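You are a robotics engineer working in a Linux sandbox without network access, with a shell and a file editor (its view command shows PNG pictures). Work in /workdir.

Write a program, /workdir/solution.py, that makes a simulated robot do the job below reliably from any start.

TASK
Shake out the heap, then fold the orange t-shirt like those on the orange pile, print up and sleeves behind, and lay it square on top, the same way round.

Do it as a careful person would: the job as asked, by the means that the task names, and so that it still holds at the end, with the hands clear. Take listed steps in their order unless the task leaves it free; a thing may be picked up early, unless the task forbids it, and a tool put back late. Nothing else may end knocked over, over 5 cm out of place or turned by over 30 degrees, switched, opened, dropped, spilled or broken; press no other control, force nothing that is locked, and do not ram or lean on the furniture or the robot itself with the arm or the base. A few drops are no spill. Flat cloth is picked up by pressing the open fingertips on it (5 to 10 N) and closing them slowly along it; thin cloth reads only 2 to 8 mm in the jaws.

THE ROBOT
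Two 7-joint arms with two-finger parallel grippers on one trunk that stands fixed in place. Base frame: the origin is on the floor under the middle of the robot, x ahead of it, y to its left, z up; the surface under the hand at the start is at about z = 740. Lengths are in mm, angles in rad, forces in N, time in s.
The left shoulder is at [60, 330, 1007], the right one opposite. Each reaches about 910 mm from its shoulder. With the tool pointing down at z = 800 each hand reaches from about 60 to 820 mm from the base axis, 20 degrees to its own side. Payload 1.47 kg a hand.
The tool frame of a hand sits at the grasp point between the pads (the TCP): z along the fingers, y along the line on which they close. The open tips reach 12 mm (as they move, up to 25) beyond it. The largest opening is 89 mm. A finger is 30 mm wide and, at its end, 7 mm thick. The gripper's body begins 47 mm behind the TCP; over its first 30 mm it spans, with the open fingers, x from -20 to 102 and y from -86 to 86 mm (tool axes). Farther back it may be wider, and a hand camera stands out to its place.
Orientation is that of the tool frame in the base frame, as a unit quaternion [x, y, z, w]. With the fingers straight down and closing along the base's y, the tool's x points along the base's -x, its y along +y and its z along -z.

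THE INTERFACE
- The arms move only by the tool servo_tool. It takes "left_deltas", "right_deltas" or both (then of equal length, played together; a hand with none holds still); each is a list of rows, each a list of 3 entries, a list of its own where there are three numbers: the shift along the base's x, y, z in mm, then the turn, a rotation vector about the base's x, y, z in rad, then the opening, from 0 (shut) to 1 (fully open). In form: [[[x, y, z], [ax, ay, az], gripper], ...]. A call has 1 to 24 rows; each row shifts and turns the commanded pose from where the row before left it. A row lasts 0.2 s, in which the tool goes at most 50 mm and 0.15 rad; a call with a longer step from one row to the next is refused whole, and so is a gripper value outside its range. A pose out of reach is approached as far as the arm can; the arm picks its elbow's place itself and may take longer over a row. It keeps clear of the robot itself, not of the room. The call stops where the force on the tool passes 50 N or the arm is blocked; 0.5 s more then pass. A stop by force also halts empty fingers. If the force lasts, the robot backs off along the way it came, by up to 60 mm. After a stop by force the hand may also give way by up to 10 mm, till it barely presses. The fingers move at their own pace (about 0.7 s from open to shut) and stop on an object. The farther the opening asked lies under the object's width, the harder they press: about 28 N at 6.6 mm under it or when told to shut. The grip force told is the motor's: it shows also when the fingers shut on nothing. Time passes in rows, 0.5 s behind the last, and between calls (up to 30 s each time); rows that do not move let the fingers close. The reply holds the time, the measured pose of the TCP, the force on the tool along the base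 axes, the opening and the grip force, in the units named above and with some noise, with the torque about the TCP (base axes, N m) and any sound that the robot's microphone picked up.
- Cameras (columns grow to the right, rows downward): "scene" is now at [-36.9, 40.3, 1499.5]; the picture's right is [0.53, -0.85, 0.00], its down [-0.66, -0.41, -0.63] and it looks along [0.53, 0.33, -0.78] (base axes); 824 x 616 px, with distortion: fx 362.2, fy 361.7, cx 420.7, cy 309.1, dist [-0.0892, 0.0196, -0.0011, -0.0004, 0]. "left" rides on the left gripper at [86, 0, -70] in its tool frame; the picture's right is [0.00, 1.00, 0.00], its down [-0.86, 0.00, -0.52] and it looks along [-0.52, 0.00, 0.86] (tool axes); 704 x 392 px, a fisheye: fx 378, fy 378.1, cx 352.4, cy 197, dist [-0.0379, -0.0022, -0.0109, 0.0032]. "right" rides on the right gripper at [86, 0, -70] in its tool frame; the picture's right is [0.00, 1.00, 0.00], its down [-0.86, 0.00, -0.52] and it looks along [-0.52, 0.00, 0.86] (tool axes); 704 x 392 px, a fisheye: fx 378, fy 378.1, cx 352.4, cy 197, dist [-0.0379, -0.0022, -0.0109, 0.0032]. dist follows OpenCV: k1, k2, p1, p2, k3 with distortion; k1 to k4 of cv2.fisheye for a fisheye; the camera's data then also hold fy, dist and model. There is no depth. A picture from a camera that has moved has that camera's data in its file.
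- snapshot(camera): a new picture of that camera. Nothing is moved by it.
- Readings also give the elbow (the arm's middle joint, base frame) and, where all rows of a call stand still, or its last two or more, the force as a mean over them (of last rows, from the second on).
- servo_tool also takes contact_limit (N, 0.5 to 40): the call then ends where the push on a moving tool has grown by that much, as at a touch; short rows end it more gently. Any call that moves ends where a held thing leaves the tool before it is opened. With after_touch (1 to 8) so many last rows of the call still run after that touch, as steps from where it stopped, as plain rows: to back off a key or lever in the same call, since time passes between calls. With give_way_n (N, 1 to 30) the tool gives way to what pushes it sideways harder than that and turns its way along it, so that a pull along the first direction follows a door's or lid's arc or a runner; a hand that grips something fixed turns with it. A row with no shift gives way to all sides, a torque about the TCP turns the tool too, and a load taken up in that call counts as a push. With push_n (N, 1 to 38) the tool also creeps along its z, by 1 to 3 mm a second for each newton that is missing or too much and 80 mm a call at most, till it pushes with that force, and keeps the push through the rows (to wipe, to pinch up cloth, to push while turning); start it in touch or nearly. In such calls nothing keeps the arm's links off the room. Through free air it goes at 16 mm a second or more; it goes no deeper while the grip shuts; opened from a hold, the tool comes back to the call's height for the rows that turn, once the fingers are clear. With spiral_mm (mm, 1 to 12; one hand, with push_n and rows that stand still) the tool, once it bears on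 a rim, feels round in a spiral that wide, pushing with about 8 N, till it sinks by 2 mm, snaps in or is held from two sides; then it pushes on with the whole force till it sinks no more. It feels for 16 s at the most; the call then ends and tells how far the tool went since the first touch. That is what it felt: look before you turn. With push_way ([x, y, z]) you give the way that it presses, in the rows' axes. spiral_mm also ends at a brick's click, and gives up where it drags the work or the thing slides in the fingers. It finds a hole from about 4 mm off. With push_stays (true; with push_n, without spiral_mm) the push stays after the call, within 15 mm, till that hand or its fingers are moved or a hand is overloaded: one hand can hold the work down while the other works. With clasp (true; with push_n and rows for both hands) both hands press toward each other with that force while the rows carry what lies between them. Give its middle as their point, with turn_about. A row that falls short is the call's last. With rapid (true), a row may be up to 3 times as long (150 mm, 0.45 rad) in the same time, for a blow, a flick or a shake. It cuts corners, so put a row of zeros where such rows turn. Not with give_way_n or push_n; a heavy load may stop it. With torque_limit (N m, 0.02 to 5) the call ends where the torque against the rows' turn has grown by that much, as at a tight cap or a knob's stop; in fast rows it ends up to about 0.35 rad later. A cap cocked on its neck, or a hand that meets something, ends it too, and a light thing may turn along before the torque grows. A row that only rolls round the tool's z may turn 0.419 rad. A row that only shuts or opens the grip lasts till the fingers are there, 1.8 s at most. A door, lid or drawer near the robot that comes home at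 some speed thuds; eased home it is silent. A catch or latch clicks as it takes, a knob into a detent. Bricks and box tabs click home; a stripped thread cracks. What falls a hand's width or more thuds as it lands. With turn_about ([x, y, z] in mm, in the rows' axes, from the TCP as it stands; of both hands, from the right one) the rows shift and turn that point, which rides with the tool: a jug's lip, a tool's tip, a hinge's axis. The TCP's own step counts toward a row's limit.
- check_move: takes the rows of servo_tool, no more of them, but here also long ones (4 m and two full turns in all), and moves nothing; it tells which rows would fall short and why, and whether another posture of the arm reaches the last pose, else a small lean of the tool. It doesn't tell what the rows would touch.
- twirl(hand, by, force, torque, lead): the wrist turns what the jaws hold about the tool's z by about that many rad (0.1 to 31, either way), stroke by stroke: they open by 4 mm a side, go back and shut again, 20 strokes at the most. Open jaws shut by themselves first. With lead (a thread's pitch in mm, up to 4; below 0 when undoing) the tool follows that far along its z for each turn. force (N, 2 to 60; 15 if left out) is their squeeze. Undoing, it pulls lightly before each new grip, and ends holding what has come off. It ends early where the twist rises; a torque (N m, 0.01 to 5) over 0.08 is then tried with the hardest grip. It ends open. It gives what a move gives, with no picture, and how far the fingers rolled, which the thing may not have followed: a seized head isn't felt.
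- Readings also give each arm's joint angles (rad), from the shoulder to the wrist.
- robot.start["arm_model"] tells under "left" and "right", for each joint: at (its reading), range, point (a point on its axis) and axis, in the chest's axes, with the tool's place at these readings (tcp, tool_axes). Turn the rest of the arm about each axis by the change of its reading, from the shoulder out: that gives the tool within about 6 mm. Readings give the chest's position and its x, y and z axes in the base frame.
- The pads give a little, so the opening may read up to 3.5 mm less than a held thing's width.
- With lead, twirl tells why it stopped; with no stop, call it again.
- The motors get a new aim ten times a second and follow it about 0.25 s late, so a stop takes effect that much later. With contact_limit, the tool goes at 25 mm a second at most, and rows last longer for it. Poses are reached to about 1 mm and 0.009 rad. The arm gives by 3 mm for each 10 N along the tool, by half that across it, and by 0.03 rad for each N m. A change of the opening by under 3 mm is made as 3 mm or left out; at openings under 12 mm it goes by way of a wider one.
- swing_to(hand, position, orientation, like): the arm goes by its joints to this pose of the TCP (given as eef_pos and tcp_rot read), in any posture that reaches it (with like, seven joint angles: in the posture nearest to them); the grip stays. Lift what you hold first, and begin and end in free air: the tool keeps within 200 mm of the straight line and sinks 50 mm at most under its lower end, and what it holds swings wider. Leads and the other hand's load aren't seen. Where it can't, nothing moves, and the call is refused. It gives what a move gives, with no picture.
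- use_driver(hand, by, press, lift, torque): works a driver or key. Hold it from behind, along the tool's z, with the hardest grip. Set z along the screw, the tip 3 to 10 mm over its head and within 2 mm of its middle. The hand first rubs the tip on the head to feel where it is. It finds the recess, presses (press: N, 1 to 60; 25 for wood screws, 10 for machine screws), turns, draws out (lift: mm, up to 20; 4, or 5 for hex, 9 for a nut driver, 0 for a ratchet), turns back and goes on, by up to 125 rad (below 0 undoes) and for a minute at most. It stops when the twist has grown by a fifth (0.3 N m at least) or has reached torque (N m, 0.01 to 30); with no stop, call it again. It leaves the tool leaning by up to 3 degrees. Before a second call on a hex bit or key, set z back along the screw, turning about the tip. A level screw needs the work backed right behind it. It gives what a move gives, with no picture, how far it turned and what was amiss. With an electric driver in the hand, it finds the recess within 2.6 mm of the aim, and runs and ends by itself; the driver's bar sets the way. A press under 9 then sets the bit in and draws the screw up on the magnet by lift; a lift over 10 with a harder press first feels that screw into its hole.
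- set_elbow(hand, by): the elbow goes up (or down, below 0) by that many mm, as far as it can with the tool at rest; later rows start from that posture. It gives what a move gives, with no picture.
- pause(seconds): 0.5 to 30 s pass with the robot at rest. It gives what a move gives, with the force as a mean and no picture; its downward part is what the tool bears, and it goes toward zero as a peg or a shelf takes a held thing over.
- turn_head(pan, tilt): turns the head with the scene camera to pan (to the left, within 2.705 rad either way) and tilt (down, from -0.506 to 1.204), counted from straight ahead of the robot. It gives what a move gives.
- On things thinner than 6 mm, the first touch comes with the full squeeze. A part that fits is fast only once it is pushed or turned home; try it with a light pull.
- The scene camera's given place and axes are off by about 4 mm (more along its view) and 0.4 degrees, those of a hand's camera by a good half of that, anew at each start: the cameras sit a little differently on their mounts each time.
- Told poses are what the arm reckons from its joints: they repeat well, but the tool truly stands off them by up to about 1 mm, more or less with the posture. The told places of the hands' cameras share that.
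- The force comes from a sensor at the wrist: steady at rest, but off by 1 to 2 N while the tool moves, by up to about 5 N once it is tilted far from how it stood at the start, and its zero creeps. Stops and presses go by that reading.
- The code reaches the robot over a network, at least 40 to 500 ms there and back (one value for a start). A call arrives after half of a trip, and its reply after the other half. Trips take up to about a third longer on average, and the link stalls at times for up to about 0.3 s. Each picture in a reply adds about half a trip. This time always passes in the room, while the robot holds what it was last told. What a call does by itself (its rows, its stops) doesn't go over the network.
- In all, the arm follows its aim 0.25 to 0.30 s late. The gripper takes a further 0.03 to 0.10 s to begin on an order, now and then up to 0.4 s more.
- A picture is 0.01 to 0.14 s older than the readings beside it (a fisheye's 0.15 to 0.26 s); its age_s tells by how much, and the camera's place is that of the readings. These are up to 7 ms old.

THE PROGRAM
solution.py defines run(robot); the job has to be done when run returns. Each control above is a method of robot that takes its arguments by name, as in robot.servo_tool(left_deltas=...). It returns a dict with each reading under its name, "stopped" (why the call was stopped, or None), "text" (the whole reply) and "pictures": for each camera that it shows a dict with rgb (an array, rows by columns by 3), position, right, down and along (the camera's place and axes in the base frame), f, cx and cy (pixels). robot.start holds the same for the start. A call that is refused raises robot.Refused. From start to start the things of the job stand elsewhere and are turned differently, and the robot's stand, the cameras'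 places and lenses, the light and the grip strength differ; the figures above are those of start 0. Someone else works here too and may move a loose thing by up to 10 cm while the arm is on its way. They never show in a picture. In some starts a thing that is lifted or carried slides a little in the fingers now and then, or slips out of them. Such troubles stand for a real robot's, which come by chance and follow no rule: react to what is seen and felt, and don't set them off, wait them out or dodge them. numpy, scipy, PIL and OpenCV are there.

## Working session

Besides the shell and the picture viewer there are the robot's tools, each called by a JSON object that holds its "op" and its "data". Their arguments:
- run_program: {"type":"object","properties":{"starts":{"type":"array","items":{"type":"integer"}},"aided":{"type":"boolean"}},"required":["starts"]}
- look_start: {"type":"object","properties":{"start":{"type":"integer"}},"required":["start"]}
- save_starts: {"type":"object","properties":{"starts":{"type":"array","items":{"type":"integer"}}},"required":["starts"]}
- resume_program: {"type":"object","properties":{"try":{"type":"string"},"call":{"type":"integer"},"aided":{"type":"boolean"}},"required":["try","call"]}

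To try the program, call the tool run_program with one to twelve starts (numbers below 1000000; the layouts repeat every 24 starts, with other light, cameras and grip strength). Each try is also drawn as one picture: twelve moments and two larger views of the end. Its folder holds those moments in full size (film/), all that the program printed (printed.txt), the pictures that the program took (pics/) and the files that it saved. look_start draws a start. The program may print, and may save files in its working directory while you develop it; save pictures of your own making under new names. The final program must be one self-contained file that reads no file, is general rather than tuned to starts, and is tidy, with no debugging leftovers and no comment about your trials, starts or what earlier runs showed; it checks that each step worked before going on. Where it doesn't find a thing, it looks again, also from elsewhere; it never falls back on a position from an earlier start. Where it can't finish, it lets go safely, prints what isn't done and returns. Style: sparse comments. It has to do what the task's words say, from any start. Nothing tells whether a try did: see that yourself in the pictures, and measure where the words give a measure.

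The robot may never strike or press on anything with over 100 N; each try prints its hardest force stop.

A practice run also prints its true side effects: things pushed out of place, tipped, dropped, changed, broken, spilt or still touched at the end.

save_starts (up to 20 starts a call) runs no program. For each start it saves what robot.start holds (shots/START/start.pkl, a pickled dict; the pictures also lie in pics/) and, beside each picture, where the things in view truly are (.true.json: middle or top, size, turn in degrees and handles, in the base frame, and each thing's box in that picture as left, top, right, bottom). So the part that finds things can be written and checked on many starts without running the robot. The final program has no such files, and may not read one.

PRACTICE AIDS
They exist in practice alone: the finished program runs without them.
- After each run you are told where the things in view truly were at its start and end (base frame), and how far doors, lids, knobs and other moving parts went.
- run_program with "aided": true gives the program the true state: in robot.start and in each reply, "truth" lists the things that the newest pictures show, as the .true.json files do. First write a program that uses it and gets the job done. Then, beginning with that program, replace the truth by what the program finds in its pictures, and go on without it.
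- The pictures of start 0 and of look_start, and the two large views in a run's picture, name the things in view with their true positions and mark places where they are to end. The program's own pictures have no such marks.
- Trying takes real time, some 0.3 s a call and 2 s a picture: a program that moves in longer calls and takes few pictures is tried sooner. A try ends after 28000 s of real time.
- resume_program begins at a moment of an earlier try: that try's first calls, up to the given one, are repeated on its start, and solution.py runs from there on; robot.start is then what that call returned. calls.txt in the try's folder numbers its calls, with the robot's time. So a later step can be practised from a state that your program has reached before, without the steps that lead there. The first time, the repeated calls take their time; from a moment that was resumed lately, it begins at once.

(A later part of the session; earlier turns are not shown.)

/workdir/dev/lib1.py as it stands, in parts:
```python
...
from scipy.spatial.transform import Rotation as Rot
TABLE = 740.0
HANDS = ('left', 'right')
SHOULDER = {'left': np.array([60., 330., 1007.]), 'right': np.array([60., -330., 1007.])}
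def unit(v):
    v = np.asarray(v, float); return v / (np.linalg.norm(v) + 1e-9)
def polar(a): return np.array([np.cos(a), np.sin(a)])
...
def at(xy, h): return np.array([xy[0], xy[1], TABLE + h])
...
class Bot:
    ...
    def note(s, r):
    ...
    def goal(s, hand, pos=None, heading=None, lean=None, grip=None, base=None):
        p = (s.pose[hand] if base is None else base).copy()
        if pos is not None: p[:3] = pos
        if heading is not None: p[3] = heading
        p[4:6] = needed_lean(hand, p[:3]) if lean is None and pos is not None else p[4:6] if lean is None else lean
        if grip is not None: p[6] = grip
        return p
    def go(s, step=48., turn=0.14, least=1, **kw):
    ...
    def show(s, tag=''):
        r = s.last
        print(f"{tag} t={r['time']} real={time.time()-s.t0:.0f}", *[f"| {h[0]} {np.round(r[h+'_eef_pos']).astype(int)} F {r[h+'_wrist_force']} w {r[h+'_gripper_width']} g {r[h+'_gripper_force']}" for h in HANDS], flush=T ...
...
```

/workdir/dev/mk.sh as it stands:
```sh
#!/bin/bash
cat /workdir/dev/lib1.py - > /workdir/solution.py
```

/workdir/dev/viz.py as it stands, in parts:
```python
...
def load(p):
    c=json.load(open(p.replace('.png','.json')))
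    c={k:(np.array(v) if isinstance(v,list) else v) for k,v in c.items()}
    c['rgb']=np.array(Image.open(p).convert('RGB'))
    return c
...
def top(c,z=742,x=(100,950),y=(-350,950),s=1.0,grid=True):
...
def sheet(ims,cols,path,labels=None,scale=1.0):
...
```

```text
truly, at the start (base frame, mm): orange t-shirt middle [469.0, 334.0, 772.0], its own corners (two of the hem, then the upper outer ends) [[472.0, 272.0, 742.0], [471.0, 321.0, 741.0], [565.0, 366.0, 741.0], [398.0, 287.0, 741.0]], the middle of its top edge [490.0, 423.0, 744.0], 20% lying open; folded orange t-shirt middle [391.0, -80.0, 771.0], turned -95.0 degrees; folded orange t-shirt middle [401.0, -81.0, 750.0], turned -98.0 degrees
truly, at the end (base frame, mm): orange t-shirt middle [454.0, 481.0, 760.0], its own corners (two of the hem, then the upper outer ends) [[376.0, 440.0, 781.0], [460.0, 431.0, 741.0], [376.0, 393.0, 741.0], [632.0, 549.0, 765.0]], the middle of its top edge [416.0, 505.0, 811.0], 24% lying open; folded orange t-shirt middle [391.0, -80.0, 771.0], turned -95.0 degrees; folded orange t-shirt middle [401.0, -81.0, 750.0], turned -98.0 degrees; earplug case middle [430.0, -345.0, 749.0], turned -2.0 degrees; harmonica middle [315.0, -425.0, 749.0], turned -87.0 degrees; valve carton middle [390.0, -435.0, 752.0], turned -94.0 degrees
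hort left 258.9 [3.20e+02 5.44e+02 1.14e+03 4.00e-02 0.00e+00 0.00e+00 0.00e+00] [ 3.957e+02  6.007e+02  8.990e+02  4.000e-02  0.000e+00 -0.000e+00
  0.000e+00] [-0.346, -0.044, -0.333, 2.295, -0.012, 0.887, -0.632]
  short right 266.7 [ 3.20e+02  1.34e+02  1.14e+03 -1.90e-01  0.00e+00  0.00e+00  0.00e+00] [ 3.928e+02  2.304e+02  9.022e+02 -1.800e-01  2.100e-01 -5.000e-02
  0.000e+00] [0.819, 0.681, 0.41, 1.333, -0.503, 1.169, 1.524]
stretched t=69.5 real=717 | l [396 601 899] F [-0.3, -0.4, -0.3] w 3.3 g 28.1 | r [393 230 902] F [-0.3, -0.2, -0.4] w 0.0 g 16.1
   truth [[375, 338, 767], [501, 330, 741], [423, 287, 741], [399, 602, 887]] neck [344.0, 426.0, 742.0] open 0.32 top 893.0
down t=74.2 real=771 | l [620 544 775] F [-0.4, -0.1, 0.5] w 3.3 g 28.2 | r [619 135 776] F [-0.2, -0.3, -0.2] w 0.0 g 16.5
look laid3 t=80.8 real=801 | l [ 546  364 1240] F [0.9, -0.3, -2.0] w 88.4 g 0.0 | r [ 331 -120 1050] F [-0.3, 0.0, -0.1] w 44.9 g 0.0
   truth [[376, 440, 781], [460, 431, 741], [376, 393, 741], [632, 549, 765]] neck [416.0, 505.0, 811.0] open 0.24 top 818.0
  stopped stopped in row 13 (left hand): the force on the tool passed its limit at 68 N (the readings are from after the stop) (hand on the other arm); the commanded pose is now the measured one
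  short left 138.3 [ 3.8839e+02  4.4651e+02  7.7200e+02 -1.0900e+00  0.0000e+00  0.0000e+00
  4.5000e-01] [ 4.124e+02  4.655e+02  9.069e+02 -8.400e-01  4.000e-02 -7.000e-02
  4.500e-01] [-0.03, -0.258, -0.367, 2.48, -0.009, 0.888, -1.218]
  short right 115.4 [4.5613e+02 4.4062e+02 7.7619e+02 1.1000e+00 3.6000e-01 6.9000e-01
 4.5000e-01] [4.332e+02 3.765e+02 8.693e+02 1.030e+00 3.500e-01 6.900e-01 4.500e-01] [0.859, 0.909, 0.262, 1.346, -0.628, 0.161, 0.49]
pinched t=90.4 real=814 | l [413 465 888] F [0.0, 0.0, -0.5] w 0.0 g 22.3 | r [438 372 857] F [-0.4, -0.5, 0.2] w 0.0 g 22.1
stretched t=93.8 real=819 | l [ 320  459 1190] F [-0.2, -0.3, 0.3] w 0.0 g 21.8 | r [ 319  206 1190] F [-0.3, -0.4, 0.0] w 0.0 g 21.6
   truth [[376, 440, 781], [460, 431, 741], [376, 393, 741], [632, 549, 765]] neck [416.0, 505.0, 811.0] open 0.24 top 818.0
down t=97.4 real=825 | l [680 459 775] F [0.1, -0.3, 0.4] w 0.0 g 21.3 | r [679 204 776] F [-0.3, 0.5, 0.4] w 0.0 g 21.6
look laid4 t=103.4 real=835 | l [ 545  363 1241] F [1.5, -0.8, -1.4] w 88.4 g 0.1 | r [ 330 -121 1049] F [-0.6, -0.2, -0.3] w 45.2 g 0.1
   truth [[376, 440, 781], [460, 431, 741], [376, 393, 741], [632, 549, 765]] neck [416.0, 505.0, 811.0] open 0.24 top 818.0

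start 9: the program ran to its end; ended at 110 s after 38 calls; force stops 0; side effects: none; picture: runs/006_start9/film.png
truly, at the start (base frame, mm): orange t-shirt middle [419.0, 384.0, 772.0], its own corners (two of the hem, then the upper outer ends) [[422.0, 322.0, 742.0], [421.0, 371.0, 741.0], [515.0, 416.0, 741.0], [348.0, 337.0, 741.0]], the middle of its top edge [440.0, 473.0, 744.0], 20% lying open; folded orange t-shirt middle [335.0, -21.0, 771.0], turned -88.0 degrees; folded orange t-shirt middle [345.0, -17.0, 750.0], turned -91.0 degrees; card tray middle [605.0, -39.0, 762.0], turned -88.0 degrees
truly, at the end (base frame, mm): orange t-shirt middle [570.0, 463.0, 752.0], its own corners (two of the hem, then the upper outer ends) [[447.0, 368.0, 745.0], [663.0, 257.0, 745.0], [577.0, 365.0, 741.0], [396.0, 541.0, 743.0]], the middle of its top edge [608.0, 597.0, 751.0], 46% lying open; folded orange t-shirt middle [335.0, -21.0, 771.0], turned -88.0 degrees; folded orange t-shirt middle [345.0, -17.0, 750.0], turned -91.0 degrees; earplug case middle [380.0, -295.0, 749.0], turned -2.0 degrees; valve carton middle [340.0, -385.0, 752.0], turned -94.0 degrees; harmonica middle [265.0, -375.0, 749.0], turned -87.0 degrees; pick tin middle [418.0, -390.0, 749.0], turned -85.0 degrees; card tray middle [605.0, -39.0, 762.0], turned -88.0 degrees; guitar tuner middle [497.0, -385.0, 748.0], turned -93.0 degrees
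3, -0.4, 0.5] w 44.7 g 0.0
hung t=37.6 real=325 | l [ 389  224 1258] F [0.4, -0.1, -0.8] w 3.6 g 23.8 | r [ 330 -120 1050] F [0.4, -0.1, 0.2] w 44.7 g 0.1
   truth [[353, 193, 940], [468, 226, 782], [415, 245, 805], [379, 225, 1234]] neck [360.0, 220.0, 1036.0] open 0.12 top 1255.0
look laid2 t=48.1 real=410 | l [ 496  416 1240] F [0.3, -0.2, 0.1] w 88.8 g 0.2 | r [ 330 -120 1050] F [0.3, 0.0, -0.1] w 44.7 g 0.1
   truth [[384, 376, 779], [496, 250, 742], [446, 267, 756], [373, 700, 761]] neck [380.0, 474.0, 758.0] open 0.38 top 781.0
pinched t=69.1 real=617 | l [380 684 769] F [1.1, 0.6, 6.9] w 5.7 g 3.9 | r [445 298 770] F [0.2, -0.6, 7.5] w 8.0 g 6.3
  short right 7.7 [ 270.    184.   1140.      1.64    0.      0.      0.  ] [ 2.6810e+02  1.8220e+02  1.1328e+03  1.6400e+00 -1.0000e-02 -0.0000e+00
  0.0000e+00] [0.817, 0.365, 0.518, 1.134, -0.175, 1.688, -0.356]
stretched t=72.3 real=662 | l [ 268  592 1135] F [0.1, -0.6, -0.2] w 3.1 g 27.4 | r [ 268  182 1133] F [0.4, 0.5, -0.7] w 7.1 g 4.9
   truth [[229, 269, 1104], [282, 136, 1053], [276, 148, 1119], [262, 613, 1119]] neck [235.0, 371.0, 1077.0] open 0.23 top 1127.0
down t=76.2 real=715 | l [569 594 775] F [0.2, 0.0, 1.1] w 3.1 g 28.4 | r [570 184 776] F [0.0, -0.3, 0.0] w 7.6 g 4.6
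look laid3 t=82.8 real=739 | l [ 495  414 1240] F [0.3, 0.0, -0.3] w 88.4 g 0.1 | r [ 330 -120 1049] F [0.5, -0.5, -0.1] w 44.3 g 0.1
   truth [[495, 353, 742], [527, 136, 747], [586, 149, 752], [567, 622, 745]] neck [617.0, 377.0, 742.0] open 0.44 top 782.0
pinched t=97.3 real=886 | l [518 352 772] F [0.8, -0.3, 7.1] w 8.0 g 8.0 | r [528 162 767] F [-0.2, 2.3, 6.8] w 3.6 g 25.2
  short right 9.0 [2.70e+02 2.54e+02 1.19e+03 0.00e+00 1.00e-01 2.80e-01 0.00e+00] [2.6960e+02 2.5030e+02 1.1818e+03 0.0000e+00 9.0000e-02 2.6000e-01
 0.0000e+00] [0.913, 0.389, 0.469, 1.033, -0.195, 1.48, 1.316]
stretched t=100.2 real=913 | l [ 269  508 1185] F [0.6, -2.3, -0.7] w 6.3 g 4.5 | r [ 270  250 1182] F [-0.1, 2.2, -0.8] w 3.6 g 25.4
   truth [[297, 354, 943], [267, 255, 1164], [324, 358, 1064], [266, 557, 897]] neck [363.0, 566.0, 1085.0] open 0.18 top 1203.0
down t=103.6 real=942 | l [630 509 778] F [-0.3, -1.5, 1.9] w 6.3 g 3.7 | r [628 255 778] F [-0.7, 1.9, 1.2] w 3.6 g 25.1
look laid4 t=109.5 real=972 | l [ 496  414 1240] F [0.2, -0.5, -0.1] w 88.8 g 0.1 | r [ 331 -120 1050] F [0.2, -0.3, -0.2] w 44.3 g 0.1
   truth [[447, 368, 745], [663, 257, 745], [577, 365, 741], [396, 541, 743]] neck [608.0, 597.0, 751.0] open 0.46 top 785.0

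start 10: the program ran to its end; ended at 98 s after 38 calls; force stops 0; side effects: none; picture: runs/006_start10/film.png
truly, at the start (base frame, mm): orange t-shirt middle [519.0, 334.0, 772.0], its own corners (two of the hem, then the upper outer ends) [[522.0, 272.0, 742.0], [521.0, 321.0, 741.0], [615.0, 366.0, 741.0], [448.0, 287.0, 741.0]], the middle of its top edge [540.0, 423.0, 744.0], 20% lying open; folded orange t-shirt middle [448.0, -48.0, 771.0], turned -79.0 degrees; folded orange t-shirt middle [458.0, -36.0, 750.0], turned -81.0 degrees; card tray middle [715.0, -95.0, 762.0], turned -90.0 degrees; earplug case middle [480.0, -345.0, 749.0], turned -2.0 degrees
truly, at the end (base frame, mm): orange t-shirt middle [681.0, 405.0, 755.0], its own corners (two of the hem, then the upper outer ends) [[665.0, 430.0, 760.0], [523.0, 362.0, 749.0], [691.0, 213.0, 741.0], [545.0, 488.0, 743.0]], the middle of its top edge [726.0, 454.0, 787.0], 35% lying open; folded orange t-shirt middle [448.0, -48.0, 771.0], turned -79.0 degrees; folded orange t-shirt middle [458.0, -36.0, 750.0], turned -81.0 degrees; earplug case middle [480.0, -345.0, 749.0], turned -2.0 degrees; harmonica middle [365.0, -425.0, 749.0], turned -87.0 degrees; valve carton middle [440.0, -435.0, 752.0], turned -94.0 degrees
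0.0
pinched t=85.1 real=889 | l [454 570 776] F [1.0, 0.4, 6.5] w 7.6 g 23.9 | r [404 440 772] F [1.6, 1.8, 6.8] w 4.3 g 28.3
  short left 14.8 [3.70e+02 4.59e+02 1.19e+03 3.80e-01 0.00e+00 0.00e+00 0.00e+00] [ 3.706e+02  4.455e+02  1.184e+03  3.700e-01 -0.000e+00 -3.000e-02
  0.000e+00] [-0.843, -0.431, 0.321, 1.796, 0.157, 1.772, -0.147]
  short right 12.9 [3.70e+02 2.04e+02 1.19e+03 1.15e+00 1.50e-01 2.60e-01 0.00e+00] [3.6290e+02 2.1290e+02 1.1839e+03 1.1600e+00 1.4000e-01 2.9000e-01
 0.0000e+00] [0.604, 0.386, 0.663, 1.087, -0.26, 1.419, 0.026]
stretched t=88.0 real=934 | l [ 371  446 1184] F [1.2, -27.3, -1.1] w 7.2 g 22.7 | r [ 363  213 1184] F [0.4, 28.5, 0.4] w 4.0 g 28.3
   truth [[368, 407, 1099], [325, 366, 957], [322, 197, 1146], [441, 473, 943]] neck [373.0, 444.0, 1176.0] open 0.18 top 1194.0
  short left 10.4 [7.30e+02 4.59e+02 7.75e+02 3.70e-01 0.00e+00 0.00e+00 0.00e+00] [ 7.308e+02  4.499e+02  7.799e+02  3.800e-01  0.000e+00 -2.000e-02
  0.000e+00] [-0.422, 1.007, 0.408, 1.122, -0.365, 1.082, 0.36]
  short right 8.2 [7.30e+02 2.04e+02 7.75e+02 1.16e+00 8.00e-01 6.40e-01 0.00e+00] [7.291e+02 2.082e+02 7.820e+02 1.150e+00 8.000e-01 6.400e-01 0.000e+00] [0.586, 1.424, 0.012, 0.756, -0.864, -0.087, 0.326]
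down t=91.5 real=980 | l [731 450 780] F [2.0, -20.8, 6.4] w 7.2 g 22.0 | r [729 208 782] F [0.2, 23.9, 0.7] w 4.0 g 28.0
  short left 67.5 [ 7.308e+02  4.499e+02  8.499e+02  3.800e-01  0.000e+00 -2.000e-02
  4.000e-01] [ 7.332e+02  4.363e+02  7.838e+02  3.800e-01  1.000e-02 -5.000e-02
  4.000e-01] [-0.414, 1.0, 0.415, 1.126, -0.342, 1.08, 0.361]
  short right 70.6 [7.291e+02 2.082e+02 8.520e+02 1.150e+00 8.000e-01 6.400e-01 4.000e-01] [7.236e+02 2.145e+02 7.819e+02 1.160e+00 7.800e-01 6.600e-01 4.000e-01] [0.581, 1.429, 0.045, 0.754, -0.859, -0.096, 0.302]
  short left 35.9 [5.95e+02 3.64e+02 1.24e+03 0.00e+00 4.20e-01 0.00e+00 1.00e+00] [5.887e+02 3.986e+02 1.233e+03 0.000e+00 4.200e-01 1.000e-02 1.000e+00] [-0.744, -0.068, 0.557, 1.485, 0.105, 1.3, -0.183]
  short right 27.0 [ 3.30e+02 -1.20e+02  1.05e+03  5.00e-01  0.00e+00  0.00e+00  5.00e-01] [ 3.4420e+02 -1.4160e+02  1.0423e+03  5.0000e-01  1.0000e-02 -0.0000e+00
  5.0000e-01] [-0.297, -0.646, 0.665, 2.258, 0.382, 1.424, -0.293]
look laid4 t=97.6 real=1044 | l [ 589  399 1233] F [-0.2, 0.4, -0.5] w 88.8 g 0.1 | r [ 344 -142 1042] F [0.0, 0.3, 0.1] w 42.8 g 0.1
   truth [[665, 430, 760], [523, 362, 749], [691, 213, 741], [545, 488, 743]] neck [726.0, 454.0, 787.0] open 0.35 top 790.0

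start 11: the program ran to its end; ended at 123 s after 38 calls; force stops 0; side effects: none; picture: runs/006_start11/film.png
truly, at the start (base frame, mm): orange t-shirt middle [419.0, 434.0, 772.0], its own corners (two of the hem, then the upper outer ends) [[422.0, 372.0, 742.0], [421.0, 421.0, 741.0], [515.0, 466.0, 741.0], [348.0, 387.0, 741.0]], the middle of its top edge [440.0, 523.0, 744.0], 20% lying open; folded orange t-shirt middle [355.0, 47.0, 771.0], turned -88.0 degrees; folded orange t-shirt middle [365.0, 52.0, 750.0], turned -91.0 degrees; card tray middle [615.0, 5.0, 762.0], turned -90.0 degrees
truly, at the end (base frame, mm): orange t-shirt middle [514.0, 413.0, 746.0], its own corners (two of the hem, then the upper outer ends) [[607.0, 567.0, 755.0], [625.0, 327.0, 748.0], [447.0, 168.0, 748.0], [371.0, 597.0, 766.0]], the middle of its top edge [334.0, 389.0, 746.0], 76% lying open; folded orange t-shirt middle [355.0, 47.0, 771.0], turned -88.0 degrees; earplug case middle [380.0, -245.0, 749.0], turned -2.0 degrees; folded orange t-shirt middle [365.0, 52.0, 750.0], turned -91.0 degrees; valve carton middle [340.0, -335.0, 752.0], turned -94.0 degrees; harmonica middle [265.0, -325.0, 749.0], turned -87.0 degrees; pick tin middle [418.0, -340.0, 749.0], turned -85.0 degrees; guitar tuner middle [497.0, -335.0, 748.0], turned -93.0 degrees; card tray middle [615.0, 5.0, 762.0], turned -90.0 degrees
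-0.1] w 44.5 g 0.0
hung t=43.6 real=384 | l [ 387  274 1258] F [-0.3, 0.3, -0.7] w 3.7 g 27.8 | r [ 329 -119 1050] F [0.0, 0.0, -0.1] w 44.5 g 0.1
   truth [[358, 227, 945], [477, 289, 787], [406, 281, 806], [377, 274, 1232]] neck [367.0, 269.0, 1035.0] open 0.12 top 1257.0
look laid2 t=54.1 real=466 | l [ 496  466 1240] F [-0.1, -0.3, 0.0] w 88.7 g 0.1 | r [ 330 -121 1050] F [0.2, 0.2, 0.1] w 44.5 g 0.0
   truth [[384, 430, 763], [496, 318, 742], [433, 319, 765], [378, 759, 756]] neck [380.0, 522.0, 758.0] open 0.39 top 787.0
pinched t=76.5 real=695 | l [383 742 769] F [1.4, 0.5, 5.7] w 6.5 g 3.2 | r [436 345 772] F [1.7, -1.0, 6.8] w 5.4 g 4.0
  short right 8.3 [2.70e+02 2.34e+02 1.14e+03 1.58e+00 4.00e-02 1.10e-01 0.00e+00] [2.6710e+02 2.3200e+02 1.1325e+03 1.5700e+00 3.0000e-02 1.1000e-01
 0.0000e+00] [0.908, 0.433, 0.471, 1.061, -0.197, 1.574, -0.253]
stretched t=79.4 real=726 | l [ 267  642 1136] F [0.1, -0.6, 0.2] w 2.7 g 27.7 | r [ 267  232 1132] F [0.2, 0.2, 0.3] w 5.1 g 3.5
   truth [[314, 564, 788], [283, 275, 795], [275, 205, 1122], [262, 665, 1114]] neck [229.0, 413.0, 1055.0] open 0.22 top 1131.0
down t=83.7 real=762 | l [570 645 775] F [-0.3, -0.3, 0.1] w 2.7 g 27.8 | r [570 236 776] F [0.2, 0.1, -0.1] w 5.1 g 3.5
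look laid3 t=91.7 real=790 | l [ 496  464 1240] F [0.0, -0.3, 0.0] w 88.7 g 0.2 | r [ 330 -119 1049] F [0.2, 0.2, 0.0] w 44.5 g 0.0
   truth [[296, 571, 742], [305, 302, 742], [584, 206, 762], [559, 669, 756]] neck [513.0, 419.0, 777.0] open 0.67 top 788.0
pinched t=108.2 real=929 | l [314 558 767] F [-0.2, -2.3, 6.4] w 4.1 g 23.7 | r [323 318 769] F [0.4, 2.0, 6.7] w 6.5 g 6.0
  short right 8.7 [ 2.70e+02  3.04e+02  1.19e+03 -0.00e+00  1.40e-01  4.30e-01  0.00e+00] [ 2.6960e+02  3.0150e+02  1.1817e+03 -1.0000e-02  1.4000e-01  4.1000e-01
  0.0000e+00] [0.923, 0.424, 0.499, 1.066, -0.253, 1.26, 1.37]
stretched t=110.9 real=959 | l [ 269  558 1186] F [-0.3, -1.9, -0.8] w 4.1 g 23.8 | r [ 270  302 1182] F [1.3, 2.5, -0.7] w 5.4 g 3.9
   truth [[248, 558, 1164], [250, 319, 1144], [254, 243, 892], [280, 594, 860]] neck [294.0, 398.0, 801.0] open 0.22 top 1183.0
down t=115.7 real=1005 | l [628 560 777] F [0.0, -0.8, 0.1] w 4.1 g 23.6 | r [629 304 777] F [0.3, 1.0, 1.3] w 3.7 g 27.9
look laid4 t=122.2 real=1031 | l [ 496  462 1238] F [0.1, -0.3, -0.3] w 88.7 g 0.0 | r [ 330 -120 1050] F [0.3, 0.4, 0.0] w 44.5 g 0.1
   truth [[607, 567, 755], [625, 327, 748], [447, 168, 748], [371, 597, 766]] neck [334.0, 389.0, 746.0] open 0.76 top 774.0

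start 12: the program ran to its end; ended at 97 s after 38 calls; force stops 2, the hardest at 50 N; side effects: none; picture: runs/006_start12/film.png
truly, at the start (base frame, mm): orange t-shirt middle [541.0, 376.0, 772.0], its own corners (two of the hem, then the upper outer ends) [[538.0, 438.0, 742.0], [538.0, 389.0, 741.0], [445.0, 345.0, 741.0], [612.0, 424.0, 741.0]], the middle of its top edge [520.0, 288.0, 744.0], 20% lying open; folded orange t-shirt middle [432.0, -91.0, 771.0], turned -91.0 degrees; folded orange t-shirt middle [442.0, -89.0, 750.0], turned -94.0 degrees
truly, at the end (base frame, mm): orange t-shirt middle [416.0, 520.0, 768.0], its own corners (two of the hem, then the upper outer ends) [[497.0, 507.0, 748.0], [461.0, 530.0, 747.0], [390.0, 531.0, 741.0], [345.0, 517.0, 762.0]], the middle of its top edge [345.0, 577.0, 749.0], 24% lying open; folded orange t-shirt middle [432.0, -91.0, 771.0], turned -91.0 degrees; folded orange t-shirt middle [442.0, -89.0, 750.0], turned -94.0 degrees; earplug case middle [480.0, -295.0, 749.0], turned -2.0 degrees; harmonica middle [365.0, -375.0, 749.0], turned -87.0 degrees; valve carton middle [440.0, -385.0, 752.0], turned -94.0 degrees; pick tin middle [518.0, -390.0, 749.0], turned -85.0 degrees
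0e+00  0.00e+00] [ 4.7020e+02  4.2580e+02  1.0108e+03 -3.2000e-01  1.0000e-01  3.0000e-02
  0.0000e+00] [-0.234, -0.265, 0.012, 2.215, -0.01, 1.087, -0.536]
  short right 374.9 [6.70e+02 1.84e+02 7.75e+02 9.90e-01 3.70e-01 3.10e-01 0.00e+00] [3.85e+02 3.65e+02 9.38e+02 1.02e+00 1.30e-01 3.30e-01 0.00e+00] [0.911, 0.915, 0.429, 0.942, -0.374, 0.99, 0.253]
down t=63.2 real=478 | l [ 470  426 1011] F [-0.8, 2.4, 0.1] w 0.0 g 20.5 | r [385 365 938] F [-2.8, 0.9, -0.6] w 0.0 g 0.1
look laid3 t=69.4 real=485 | l [ 595  416 1240] F [-0.2, 0.0, 0.0] w 88.7 g 0.0 | r [ 329 -120 1050] F [0.2, -0.1, -0.2] w 44.9 g 0.1
   truth [[588, 233, 742], [493, 372, 759], [490, 690, 749], [461, 367, 741]] neck [370.0, 476.0, 742.0] open 0.45 top 787.0
pinched t=84.9 real=679 | l [494 385 778] F [0.5, -1.6, 6.5] w 2.0 g 27.9 | r [588 250 770] F [-1.6, 1.1, 6.5] w 5.4 g 3.1
  short left 7.5 [3.70e+02 5.09e+02 1.19e+03 3.00e-02 0.00e+00 0.00e+00 0.00e+00] [ 3.6960e+02  5.0320e+02  1.1852e+03  2.0000e-02 -1.0000e-02 -2.0000e-02
  0.0000e+00] [-0.309, -0.323, -0.155, 1.726, -0.04, 1.754, -0.447]
  short right 11.0 [3.70e+02 2.54e+02 1.19e+03 4.50e-01 2.00e-01 3.70e-01 0.00e+00] [3.6540e+02 2.5660e+02 1.1804e+03 4.5000e-01 1.9000e-01 3.8000e-01
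 0.0000e+00] [0.782, 0.412, 0.463, 1.075, -0.22, 1.267, 0.738]
stretched t=87.9 real=721 | l [ 370  503 1185] F [-0.5, -14.2, -0.8] w 2.4 g 27.8 | r [ 365  257 1180] F [0.1, 13.4, -1.1] w 2.7 g 27.7
   truth [[355, 259, 1139], [389, 384, 972], [417, 479, 868], [316, 467, 927]] neck [318.0, 531.0, 877.0] open 0.22 top 1171.0
  stopped stopped in row 5 (right hand): the held thing left the tool; the commanded pose is now the measured one
  short left 385.5 [7.30e+02 5.09e+02 7.75e+02 2.00e-02 0.00e+00 0.00e+00 0.00e+00] [4.4450e+02 5.1590e+02 1.0339e+03 3.0000e-02 1.0000e-02 2.0000e-02
 0.0000e+00] [-0.284, -0.188, -0.145, 2.051, -0.044, 1.264, -0.384]
  short right 380.7 [7.30e+02 2.54e+02 7.75e+02 4.50e-01 7.70e-01 6.70e-01 0.00e+00] [4.4980e+02 2.4790e+02 1.0326e+03 4.5000e-01 2.7000e-01 3.1000e-01
 0.0000e+00] [0.709, 0.492, 0.386, 1.368, -0.311, 0.918, 0.707]
down t=90.3 real=746 | l [ 444  516 1034] F [0.3, -0.3, -0.5] w 2.0 g 27.8 | r [ 450  248 1033] F [-1.0, -0.5, -1.6] w 0.0 g 22.8
look laid4 t=96.7 real=770 | l [ 596  413 1240] F [0.0, -0.1, 0.0] w 88.7 g 0.1 | r [ 331 -119 1050] F [0.2, -0.2, 0.1] w 43.9 g 0.1
   truth [[497, 507, 748], [461, 530, 747], [390, 531, 741], [345, 517, 762]] neck [345.0, 577.0, 749.0] open 0.24 top 823.0

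start 15: the program ran to its end; ended at 111 s after 38 calls; force stops 0; side effects: none; picture: runs/006_start15/film.png
truly, at the start (base frame, mm): orange t-shirt middle [541.0, 376.0, 772.0], its own corners (two of the hem, then the upper outer ends) [[538.0, 438.0, 742.0], [538.0, 389.0, 741.0], [445.0, 344.0, 741.0], [612.0, 424.0, 741.0]], the middle of its top edge [520.0, 288.0, 744.0], 20% lying open; folded orange t-shirt middle [451.0, 24.0, 771.0], turned -96.0 degrees; folded orange t-shirt middle [461.0, 22.0, 750.0], turned -98.0 degrees; card tray middle [715.0, -45.0, 762.0], turned -90.0 degrees
truly, at the end (base frame, mm): orange t-shirt middle [624.0, 351.0, 748.0], its own corners (two of the hem, then the upper outer ends) [[655.0, 275.0, 761.0], [707.0, 518.0, 758.0], [466.0, 532.0, 743.0], [571.0, 181.0, 748.0]], the middle of its top edge [470.0, 275.0, 753.0], 61% lying open; folded orange t-shirt middle [451.0, 24.0, 771.0], turned -96.0 degrees; folded orange t-shirt middle [461.0, 22.0, 750.0], turned -98.0 degrees; earplug case middle [480.0, -295.0, 749.0], turned -2.0 degrees; harmonica middle [365.0, -375.0, 749.0], turned -87.0 degrees; valve carton middle [440.0, -385.0, 752.0], turned -94.0 degrees; pick tin middle [518.0, -390.0, 749.0], turned -85.0 degrees
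14, 222, 1251], [470, 168, 777]] neck [540.0, 247.0, 1008.0] open 0.1 top 1253.0
look laid2 t=49.0 real=476 | l [ 595  414 1240] F [0.4, 1.5, -0.6] w 88.8 g 0.1 | r [ 330 -120 1050] F [0.2, 0.1, -0.1] w 44.8 g 0.0
   truth [[538, 286, 742], [417, 389, 742], [489, 719, 758], [440, 246, 748]] neck [537.0, 469.0, 743.0] open 0.42 top 790.0
pinched t=63.8 real=602 | l [487 702 767] F [-1.7, 0.5, 6.8] w 7.1 g 3.9 | r [441 269 768] F [-0.6, 0.3, 6.6] w 4.1 g 22.1
  short right 6.6 [3.70e+02 1.84e+02 1.14e+03 1.48e+00 6.00e-02 1.00e-01 0.00e+00] [3.7120e+02 1.8240e+02 1.1337e+03 1.4800e+00 6.0000e-02 1.0000e-01
 0.0000e+00] [0.637, 0.457, 0.613, 1.051, -0.279, 1.588, -0.314]
stretched t=67.1 real=636 | l [ 370  592 1136] F [-0.1, 0.1, -0.3] w 4.1 g 21.9 | r [ 371  182 1134] F [0.1, -0.2, 0.0] w 3.6 g 22.1
   truth [[367, 249, 781], [375, 534, 799], [371, 611, 1129], [371, 163, 1115]] neck [426.0, 382.0, 1030.0] open 0.23 top 1133.0
down t=71.0 real=684 | l [671 593 775] F [-0.2, 0.7, 0.8] w 4.3 g 22.0 | r [670 184 778] F [0.1, -0.3, 0.1] w 3.6 g 22.4
look laid3 t=78.0 real=715 | l [ 595  413 1240] F [0.6, 1.0, 0.5] w 88.8 g 0.0 | r [ 331 -120 1050] F [0.2, -0.1, 0.4] w 44.8 g 0.1
   truth [[415, 266, 741], [382, 530, 742], [682, 612, 754], [692, 169, 747]] neck [680.0, 377.0, 742.0] open 0.72 top 786.0
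pinched t=97.8 real=876 | l [401 517 768] F [0.0, 0.3, 6.1] w 7.1 g 3.3 | r [444 282 769] F [0.5, 0.8, 6.6] w 6.9 g 3.5
  short right 8.3 [3.70e+02 2.54e+02 1.19e+03 0.00e+00 2.00e-01 3.70e-01 0.00e+00] [3.6940e+02 2.5230e+02 1.1819e+03 0.0000e+00 1.9000e-01 3.6000e-01
 0.0000e+00] [0.632, 0.471, 0.723, 1.035, -0.379, 1.33, 1.246]
stretched t=100.3 real=900 | l [ 369  508 1185] F [-0.1, -1.3, -0.2] w 3.6 g 22.2 | r [ 369  252 1182] F [1.0, 1.6, -0.4] w 3.6 g 22.7
   truth [[339, 259, 1088], [345, 508, 1162], [424, 531, 860], [335, 201, 930]] neck [383.0, 293.0, 847.0] open 0.23 top 1181.0
  short right 18.3 [7.30e+02 2.54e+02 7.75e+02 0.00e+00 7.70e-01 6.70e-01 0.00e+00] [7.171e+02 2.538e+02 7.880e+02 0.000e+00 7.500e-01 6.600e-01 0.000e+00] [0.654, 1.646, 0.279, 0.367, -0.534, 0.154, 0.965]
down t=104.2 real=939 | l [730 509 776] F [0.1, -0.7, 0.5] w 3.6 g 22.4 | r [717 254 788] F [-0.1, 0.8, 1.5] w 3.2 g 22.1
look laid4 t=110.2 real=958 | l [ 596  414 1239] F [-0.3, 1.1, 0.2] w 88.8 g 0.1 | r [ 330 -120 1051] F [0.2, 0.0, 0.1] w 44.4 g 0.1
   truth [[655, 275, 761], [707, 518, 758], [466, 532, 743], [571, 181, 748]] neck [470.0, 275.0, 753.0] open 0.61 top 776.0
```

```bash
cd /workdir; cat runs/006_start11/calls.txt | tr '\n' ';'; cat >> dev/viz.py <<'E'
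import glob,re,os
def pics(run,cam): return sorted(glob.glob(f'/workdir/runs/{run}/pics/*_{cam}.png'))
E
cd dev; python3 -c "
from viz import *
ims=[];lab=[]
for s in (3,6,11,15):
    for p in pics(f'006_start{s}','left')[2:]:
        c=load(p); x,y=c['position'][:2]
        ims.append(top(c,x=(x-400,x+240),y=(y-360,y+360),s=1.6,grid=False)); lab.append(f'{s} {p[-12:-9]}')
sheet(ims,4,'../pics/a.png',lab)
"
```

```text
1 3.1 s servo_tool;2 7.0 s servo_tool;3 7.4 s snapshot;4 10.4 s servo_tool;5 12.9 s servo_tool;6 15.9 s servo_tool;7 18.0 s servo_tool;8 18.3 s snapshot;9 21.8 s servo_tool;10 24.1 s servo_tool;11 26.9 s servo_tool;12 27.3 s snapshot;13 31.7 s servo_tool;14 39.8 s servo_tool;15 43.6 s servo_tool;16 43.9 s snapshot;17 48.0 s servo_tool;18 50.2 s servo_tool;19 54.1 s servo_tool;20 54.5 s snapshot;21 60.6 s servo_tool;22 68.2 s servo_tool;23 76.5 s servo_tool;24 79.4 s servo_tool;25 79.7 s snapshot;26 83.7 s servo_tool;27 86.8 s servo_tool;28 91.7 s servo_tool;29 92.1 s snapshot;30 96.1 s servo_tool;31 99.5 s servo_tool;32 108.2 s servo_tool;33 110.9 s servo_tool;34 111.3 s snapshot;35 115.7 s servo_tool;36 118.2 s servo_tool;37 122.2 s servo_tool;38 122.5 s snapshot;
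```

View /workdir/pics/a.png

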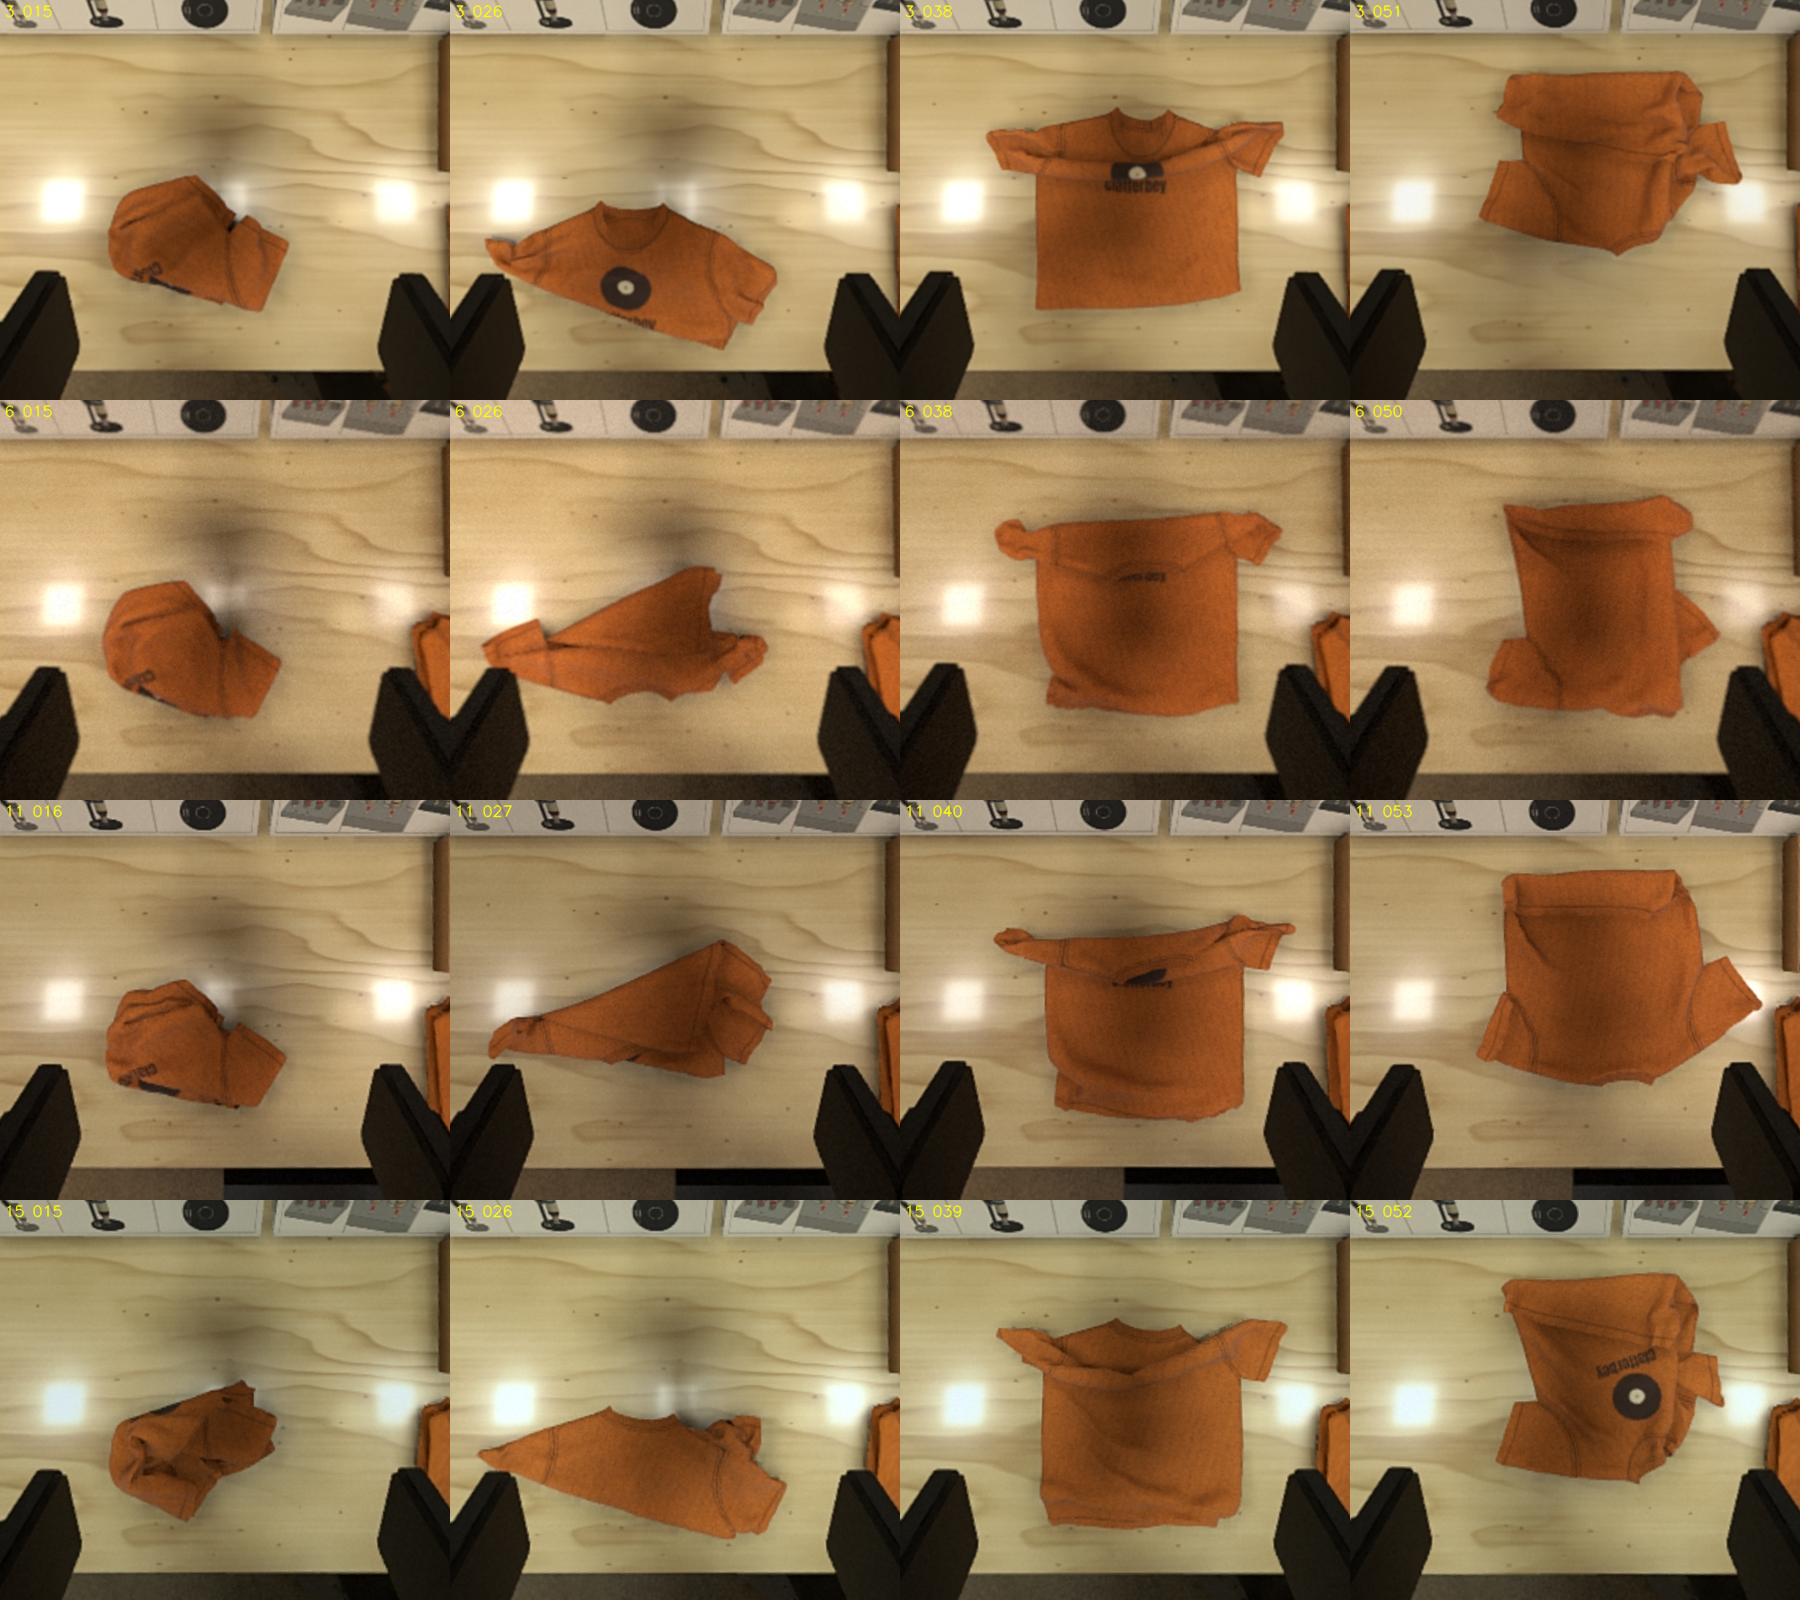

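```bash
cd /workdir/dev; python3 -c "
from viz import *
ims=[];lab=[]
for s,k in ((11,5),(3,4),(3,3),(15,3)):
    p=pics(f'006_start{s}','left')[k]
    c=load(p); x,y=c['position'][:2].round(-1)
    ims.append(top(c,x=(x-330,x+170),y=(y-320,y+330),s=0.75,z=745)); lab.append(f'{s} {p[-12:-9]}')
sheet(ims,2,'../pics/a.png',lab)
"
```

```text
(no output)
```

View /workdir/pics/a.png

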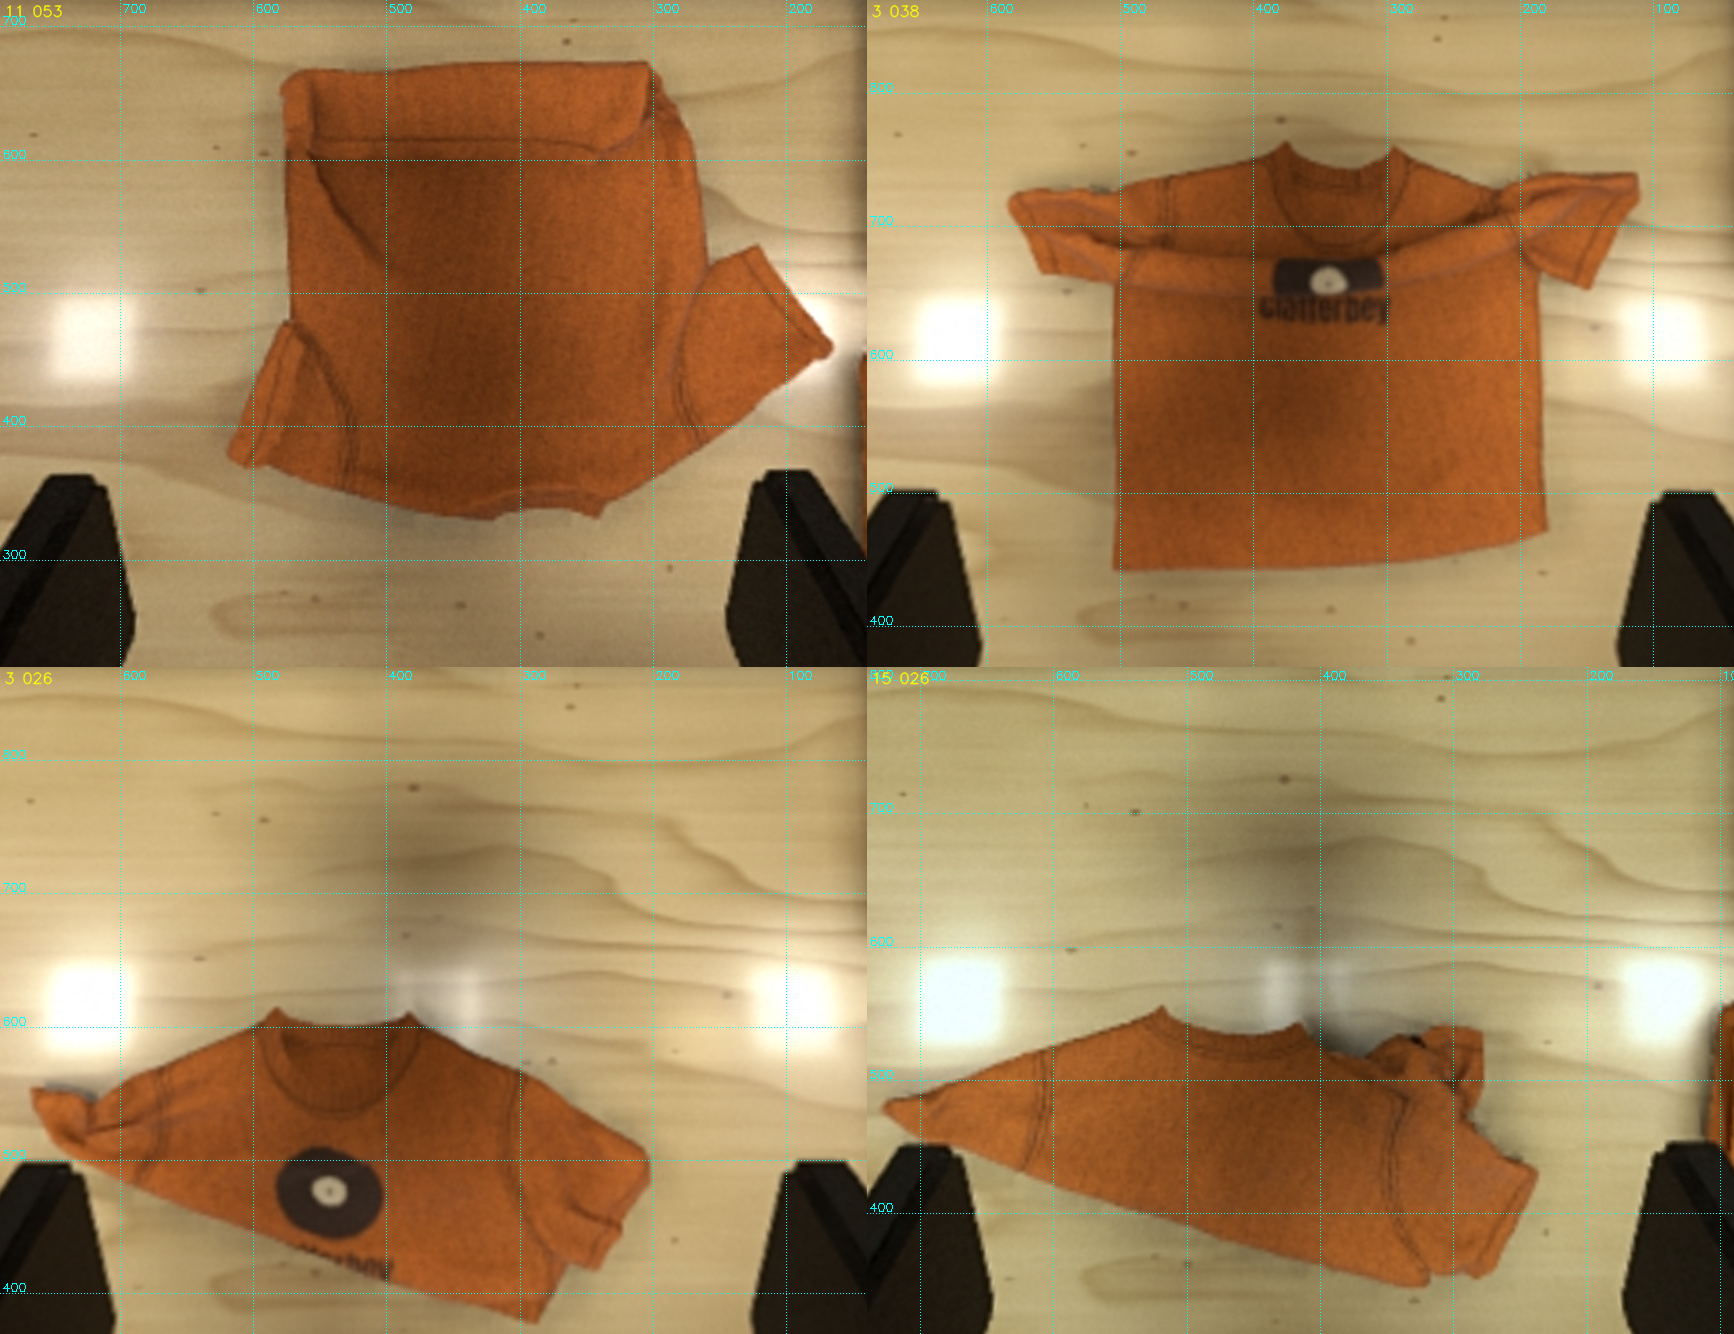

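```bash
cd /workdir/dev; python3 -c "
from viz import *
ims=[];lab=[]
for s in (0,1,2,7,8,9,10,12):
    for p in pics(f'006_start{s}','left')[2:4]:
        c=load(p); x,y=c['position'][:2]
        ims.append(top(c,x=(x-380,x+120),y=(y-360,y+360),s=1.6,grid=False)); lab.append(f'{s} {p[-12:-9]}')
sheet(ims,4,'../pics/a.png',lab)
"
cd ..; python3 - <<'E'
s=open('/workdir/dev/lib1.py').read()
s=s.replace("TABLE = 740.0","TABLE = 740.0\nnp.set_printoptions(suppress=True, linewidth=200)\ndef print(*a, **k):\n    with open('log.txt','a') as f: f.write(' '.join(str(x) for x in a)+'\\n')")
open('/workdir/dev/lib1.py','w').write(s)
E
dev/mk.sh <<'E'
def run(robot):
    b=Bot(robot)
    b.go(left=b.goal('left',b.pose['left'][:3],heading=1.6,lean=[0,0]),right=b.goal('right',[330,-120,1050],heading=1.6))
    xy=[400,620]
    b.go(left=b.goal('left',at(xy,60),0.5))
    for g in (1,0.8,0.6,0.45,0.3,0.15,0):
        b.go(left=b.goal('left',at(xy,32),grip=g))
        b.go(left=b.goal('left',at(xy,5)),step=5,contact_limit=5); b.show(f'touch {g}')
        b.note(robot.pause(seconds=0.5)); b.show('   rest')
    for name,h,gs,kw in [('push 1',24,[0],dict(push_n=7)),('push 2',24,[0.22,0],dict(push_n=7)),('push 3',24,[.3,.16,0],dict(push_n=7)),('push 3 high',34,[.3,.16,0],dict(push_n=7)),('push 5',24,[.36,.27,.18,.09,0],dict(push_n=7)),('plain 3',21,[.3,.16,0],{})]:
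        b.go(left=[b.goal('left',at(xy,50),grip=0.45),b.goal('left',at(xy,h),grip=0.45)]); b.show('before')
        b.go(left=[b.goal('left',grip=g) for g in gs],**kw); b.show(name)
    b.go(left=[b.goal('left',at(xy,50),grip=0.45),b.goal('left',at(xy,21),grip=0.45)]); b.show('before')
    b.go(left=b.goal('left',at(xy,23.5),grip=0),least=4); b.show('moving 4')
    b.go(left=b.goal('left',at(xy,150),grip=0.45),right=b.goal('right',at([330,180],150),heading=0.5,grip=0.45))
    b.go(left=b.goal('left',at(xy,26)),right=b.goal('right',at([330,180],30))); b.show('both before')
    try:
        b.go(**{h:[b.goal(h,grip=g) for g in (.22,0)] for h in HANDS},push_n=7); b.show('both')
        print(b.last['text'])
    except robot.Refused as e: print(e)
    b.go(left=b.goal('left',at(xy,150),grip=0.45),right=b.goal('right',at([330,180],150),heading=0.5,grip=0.45))
    print(robot.check_move(left_deltas=[[[500,0,0],[0,0,0],0.5]]))
E
```

```text
(no output)
```

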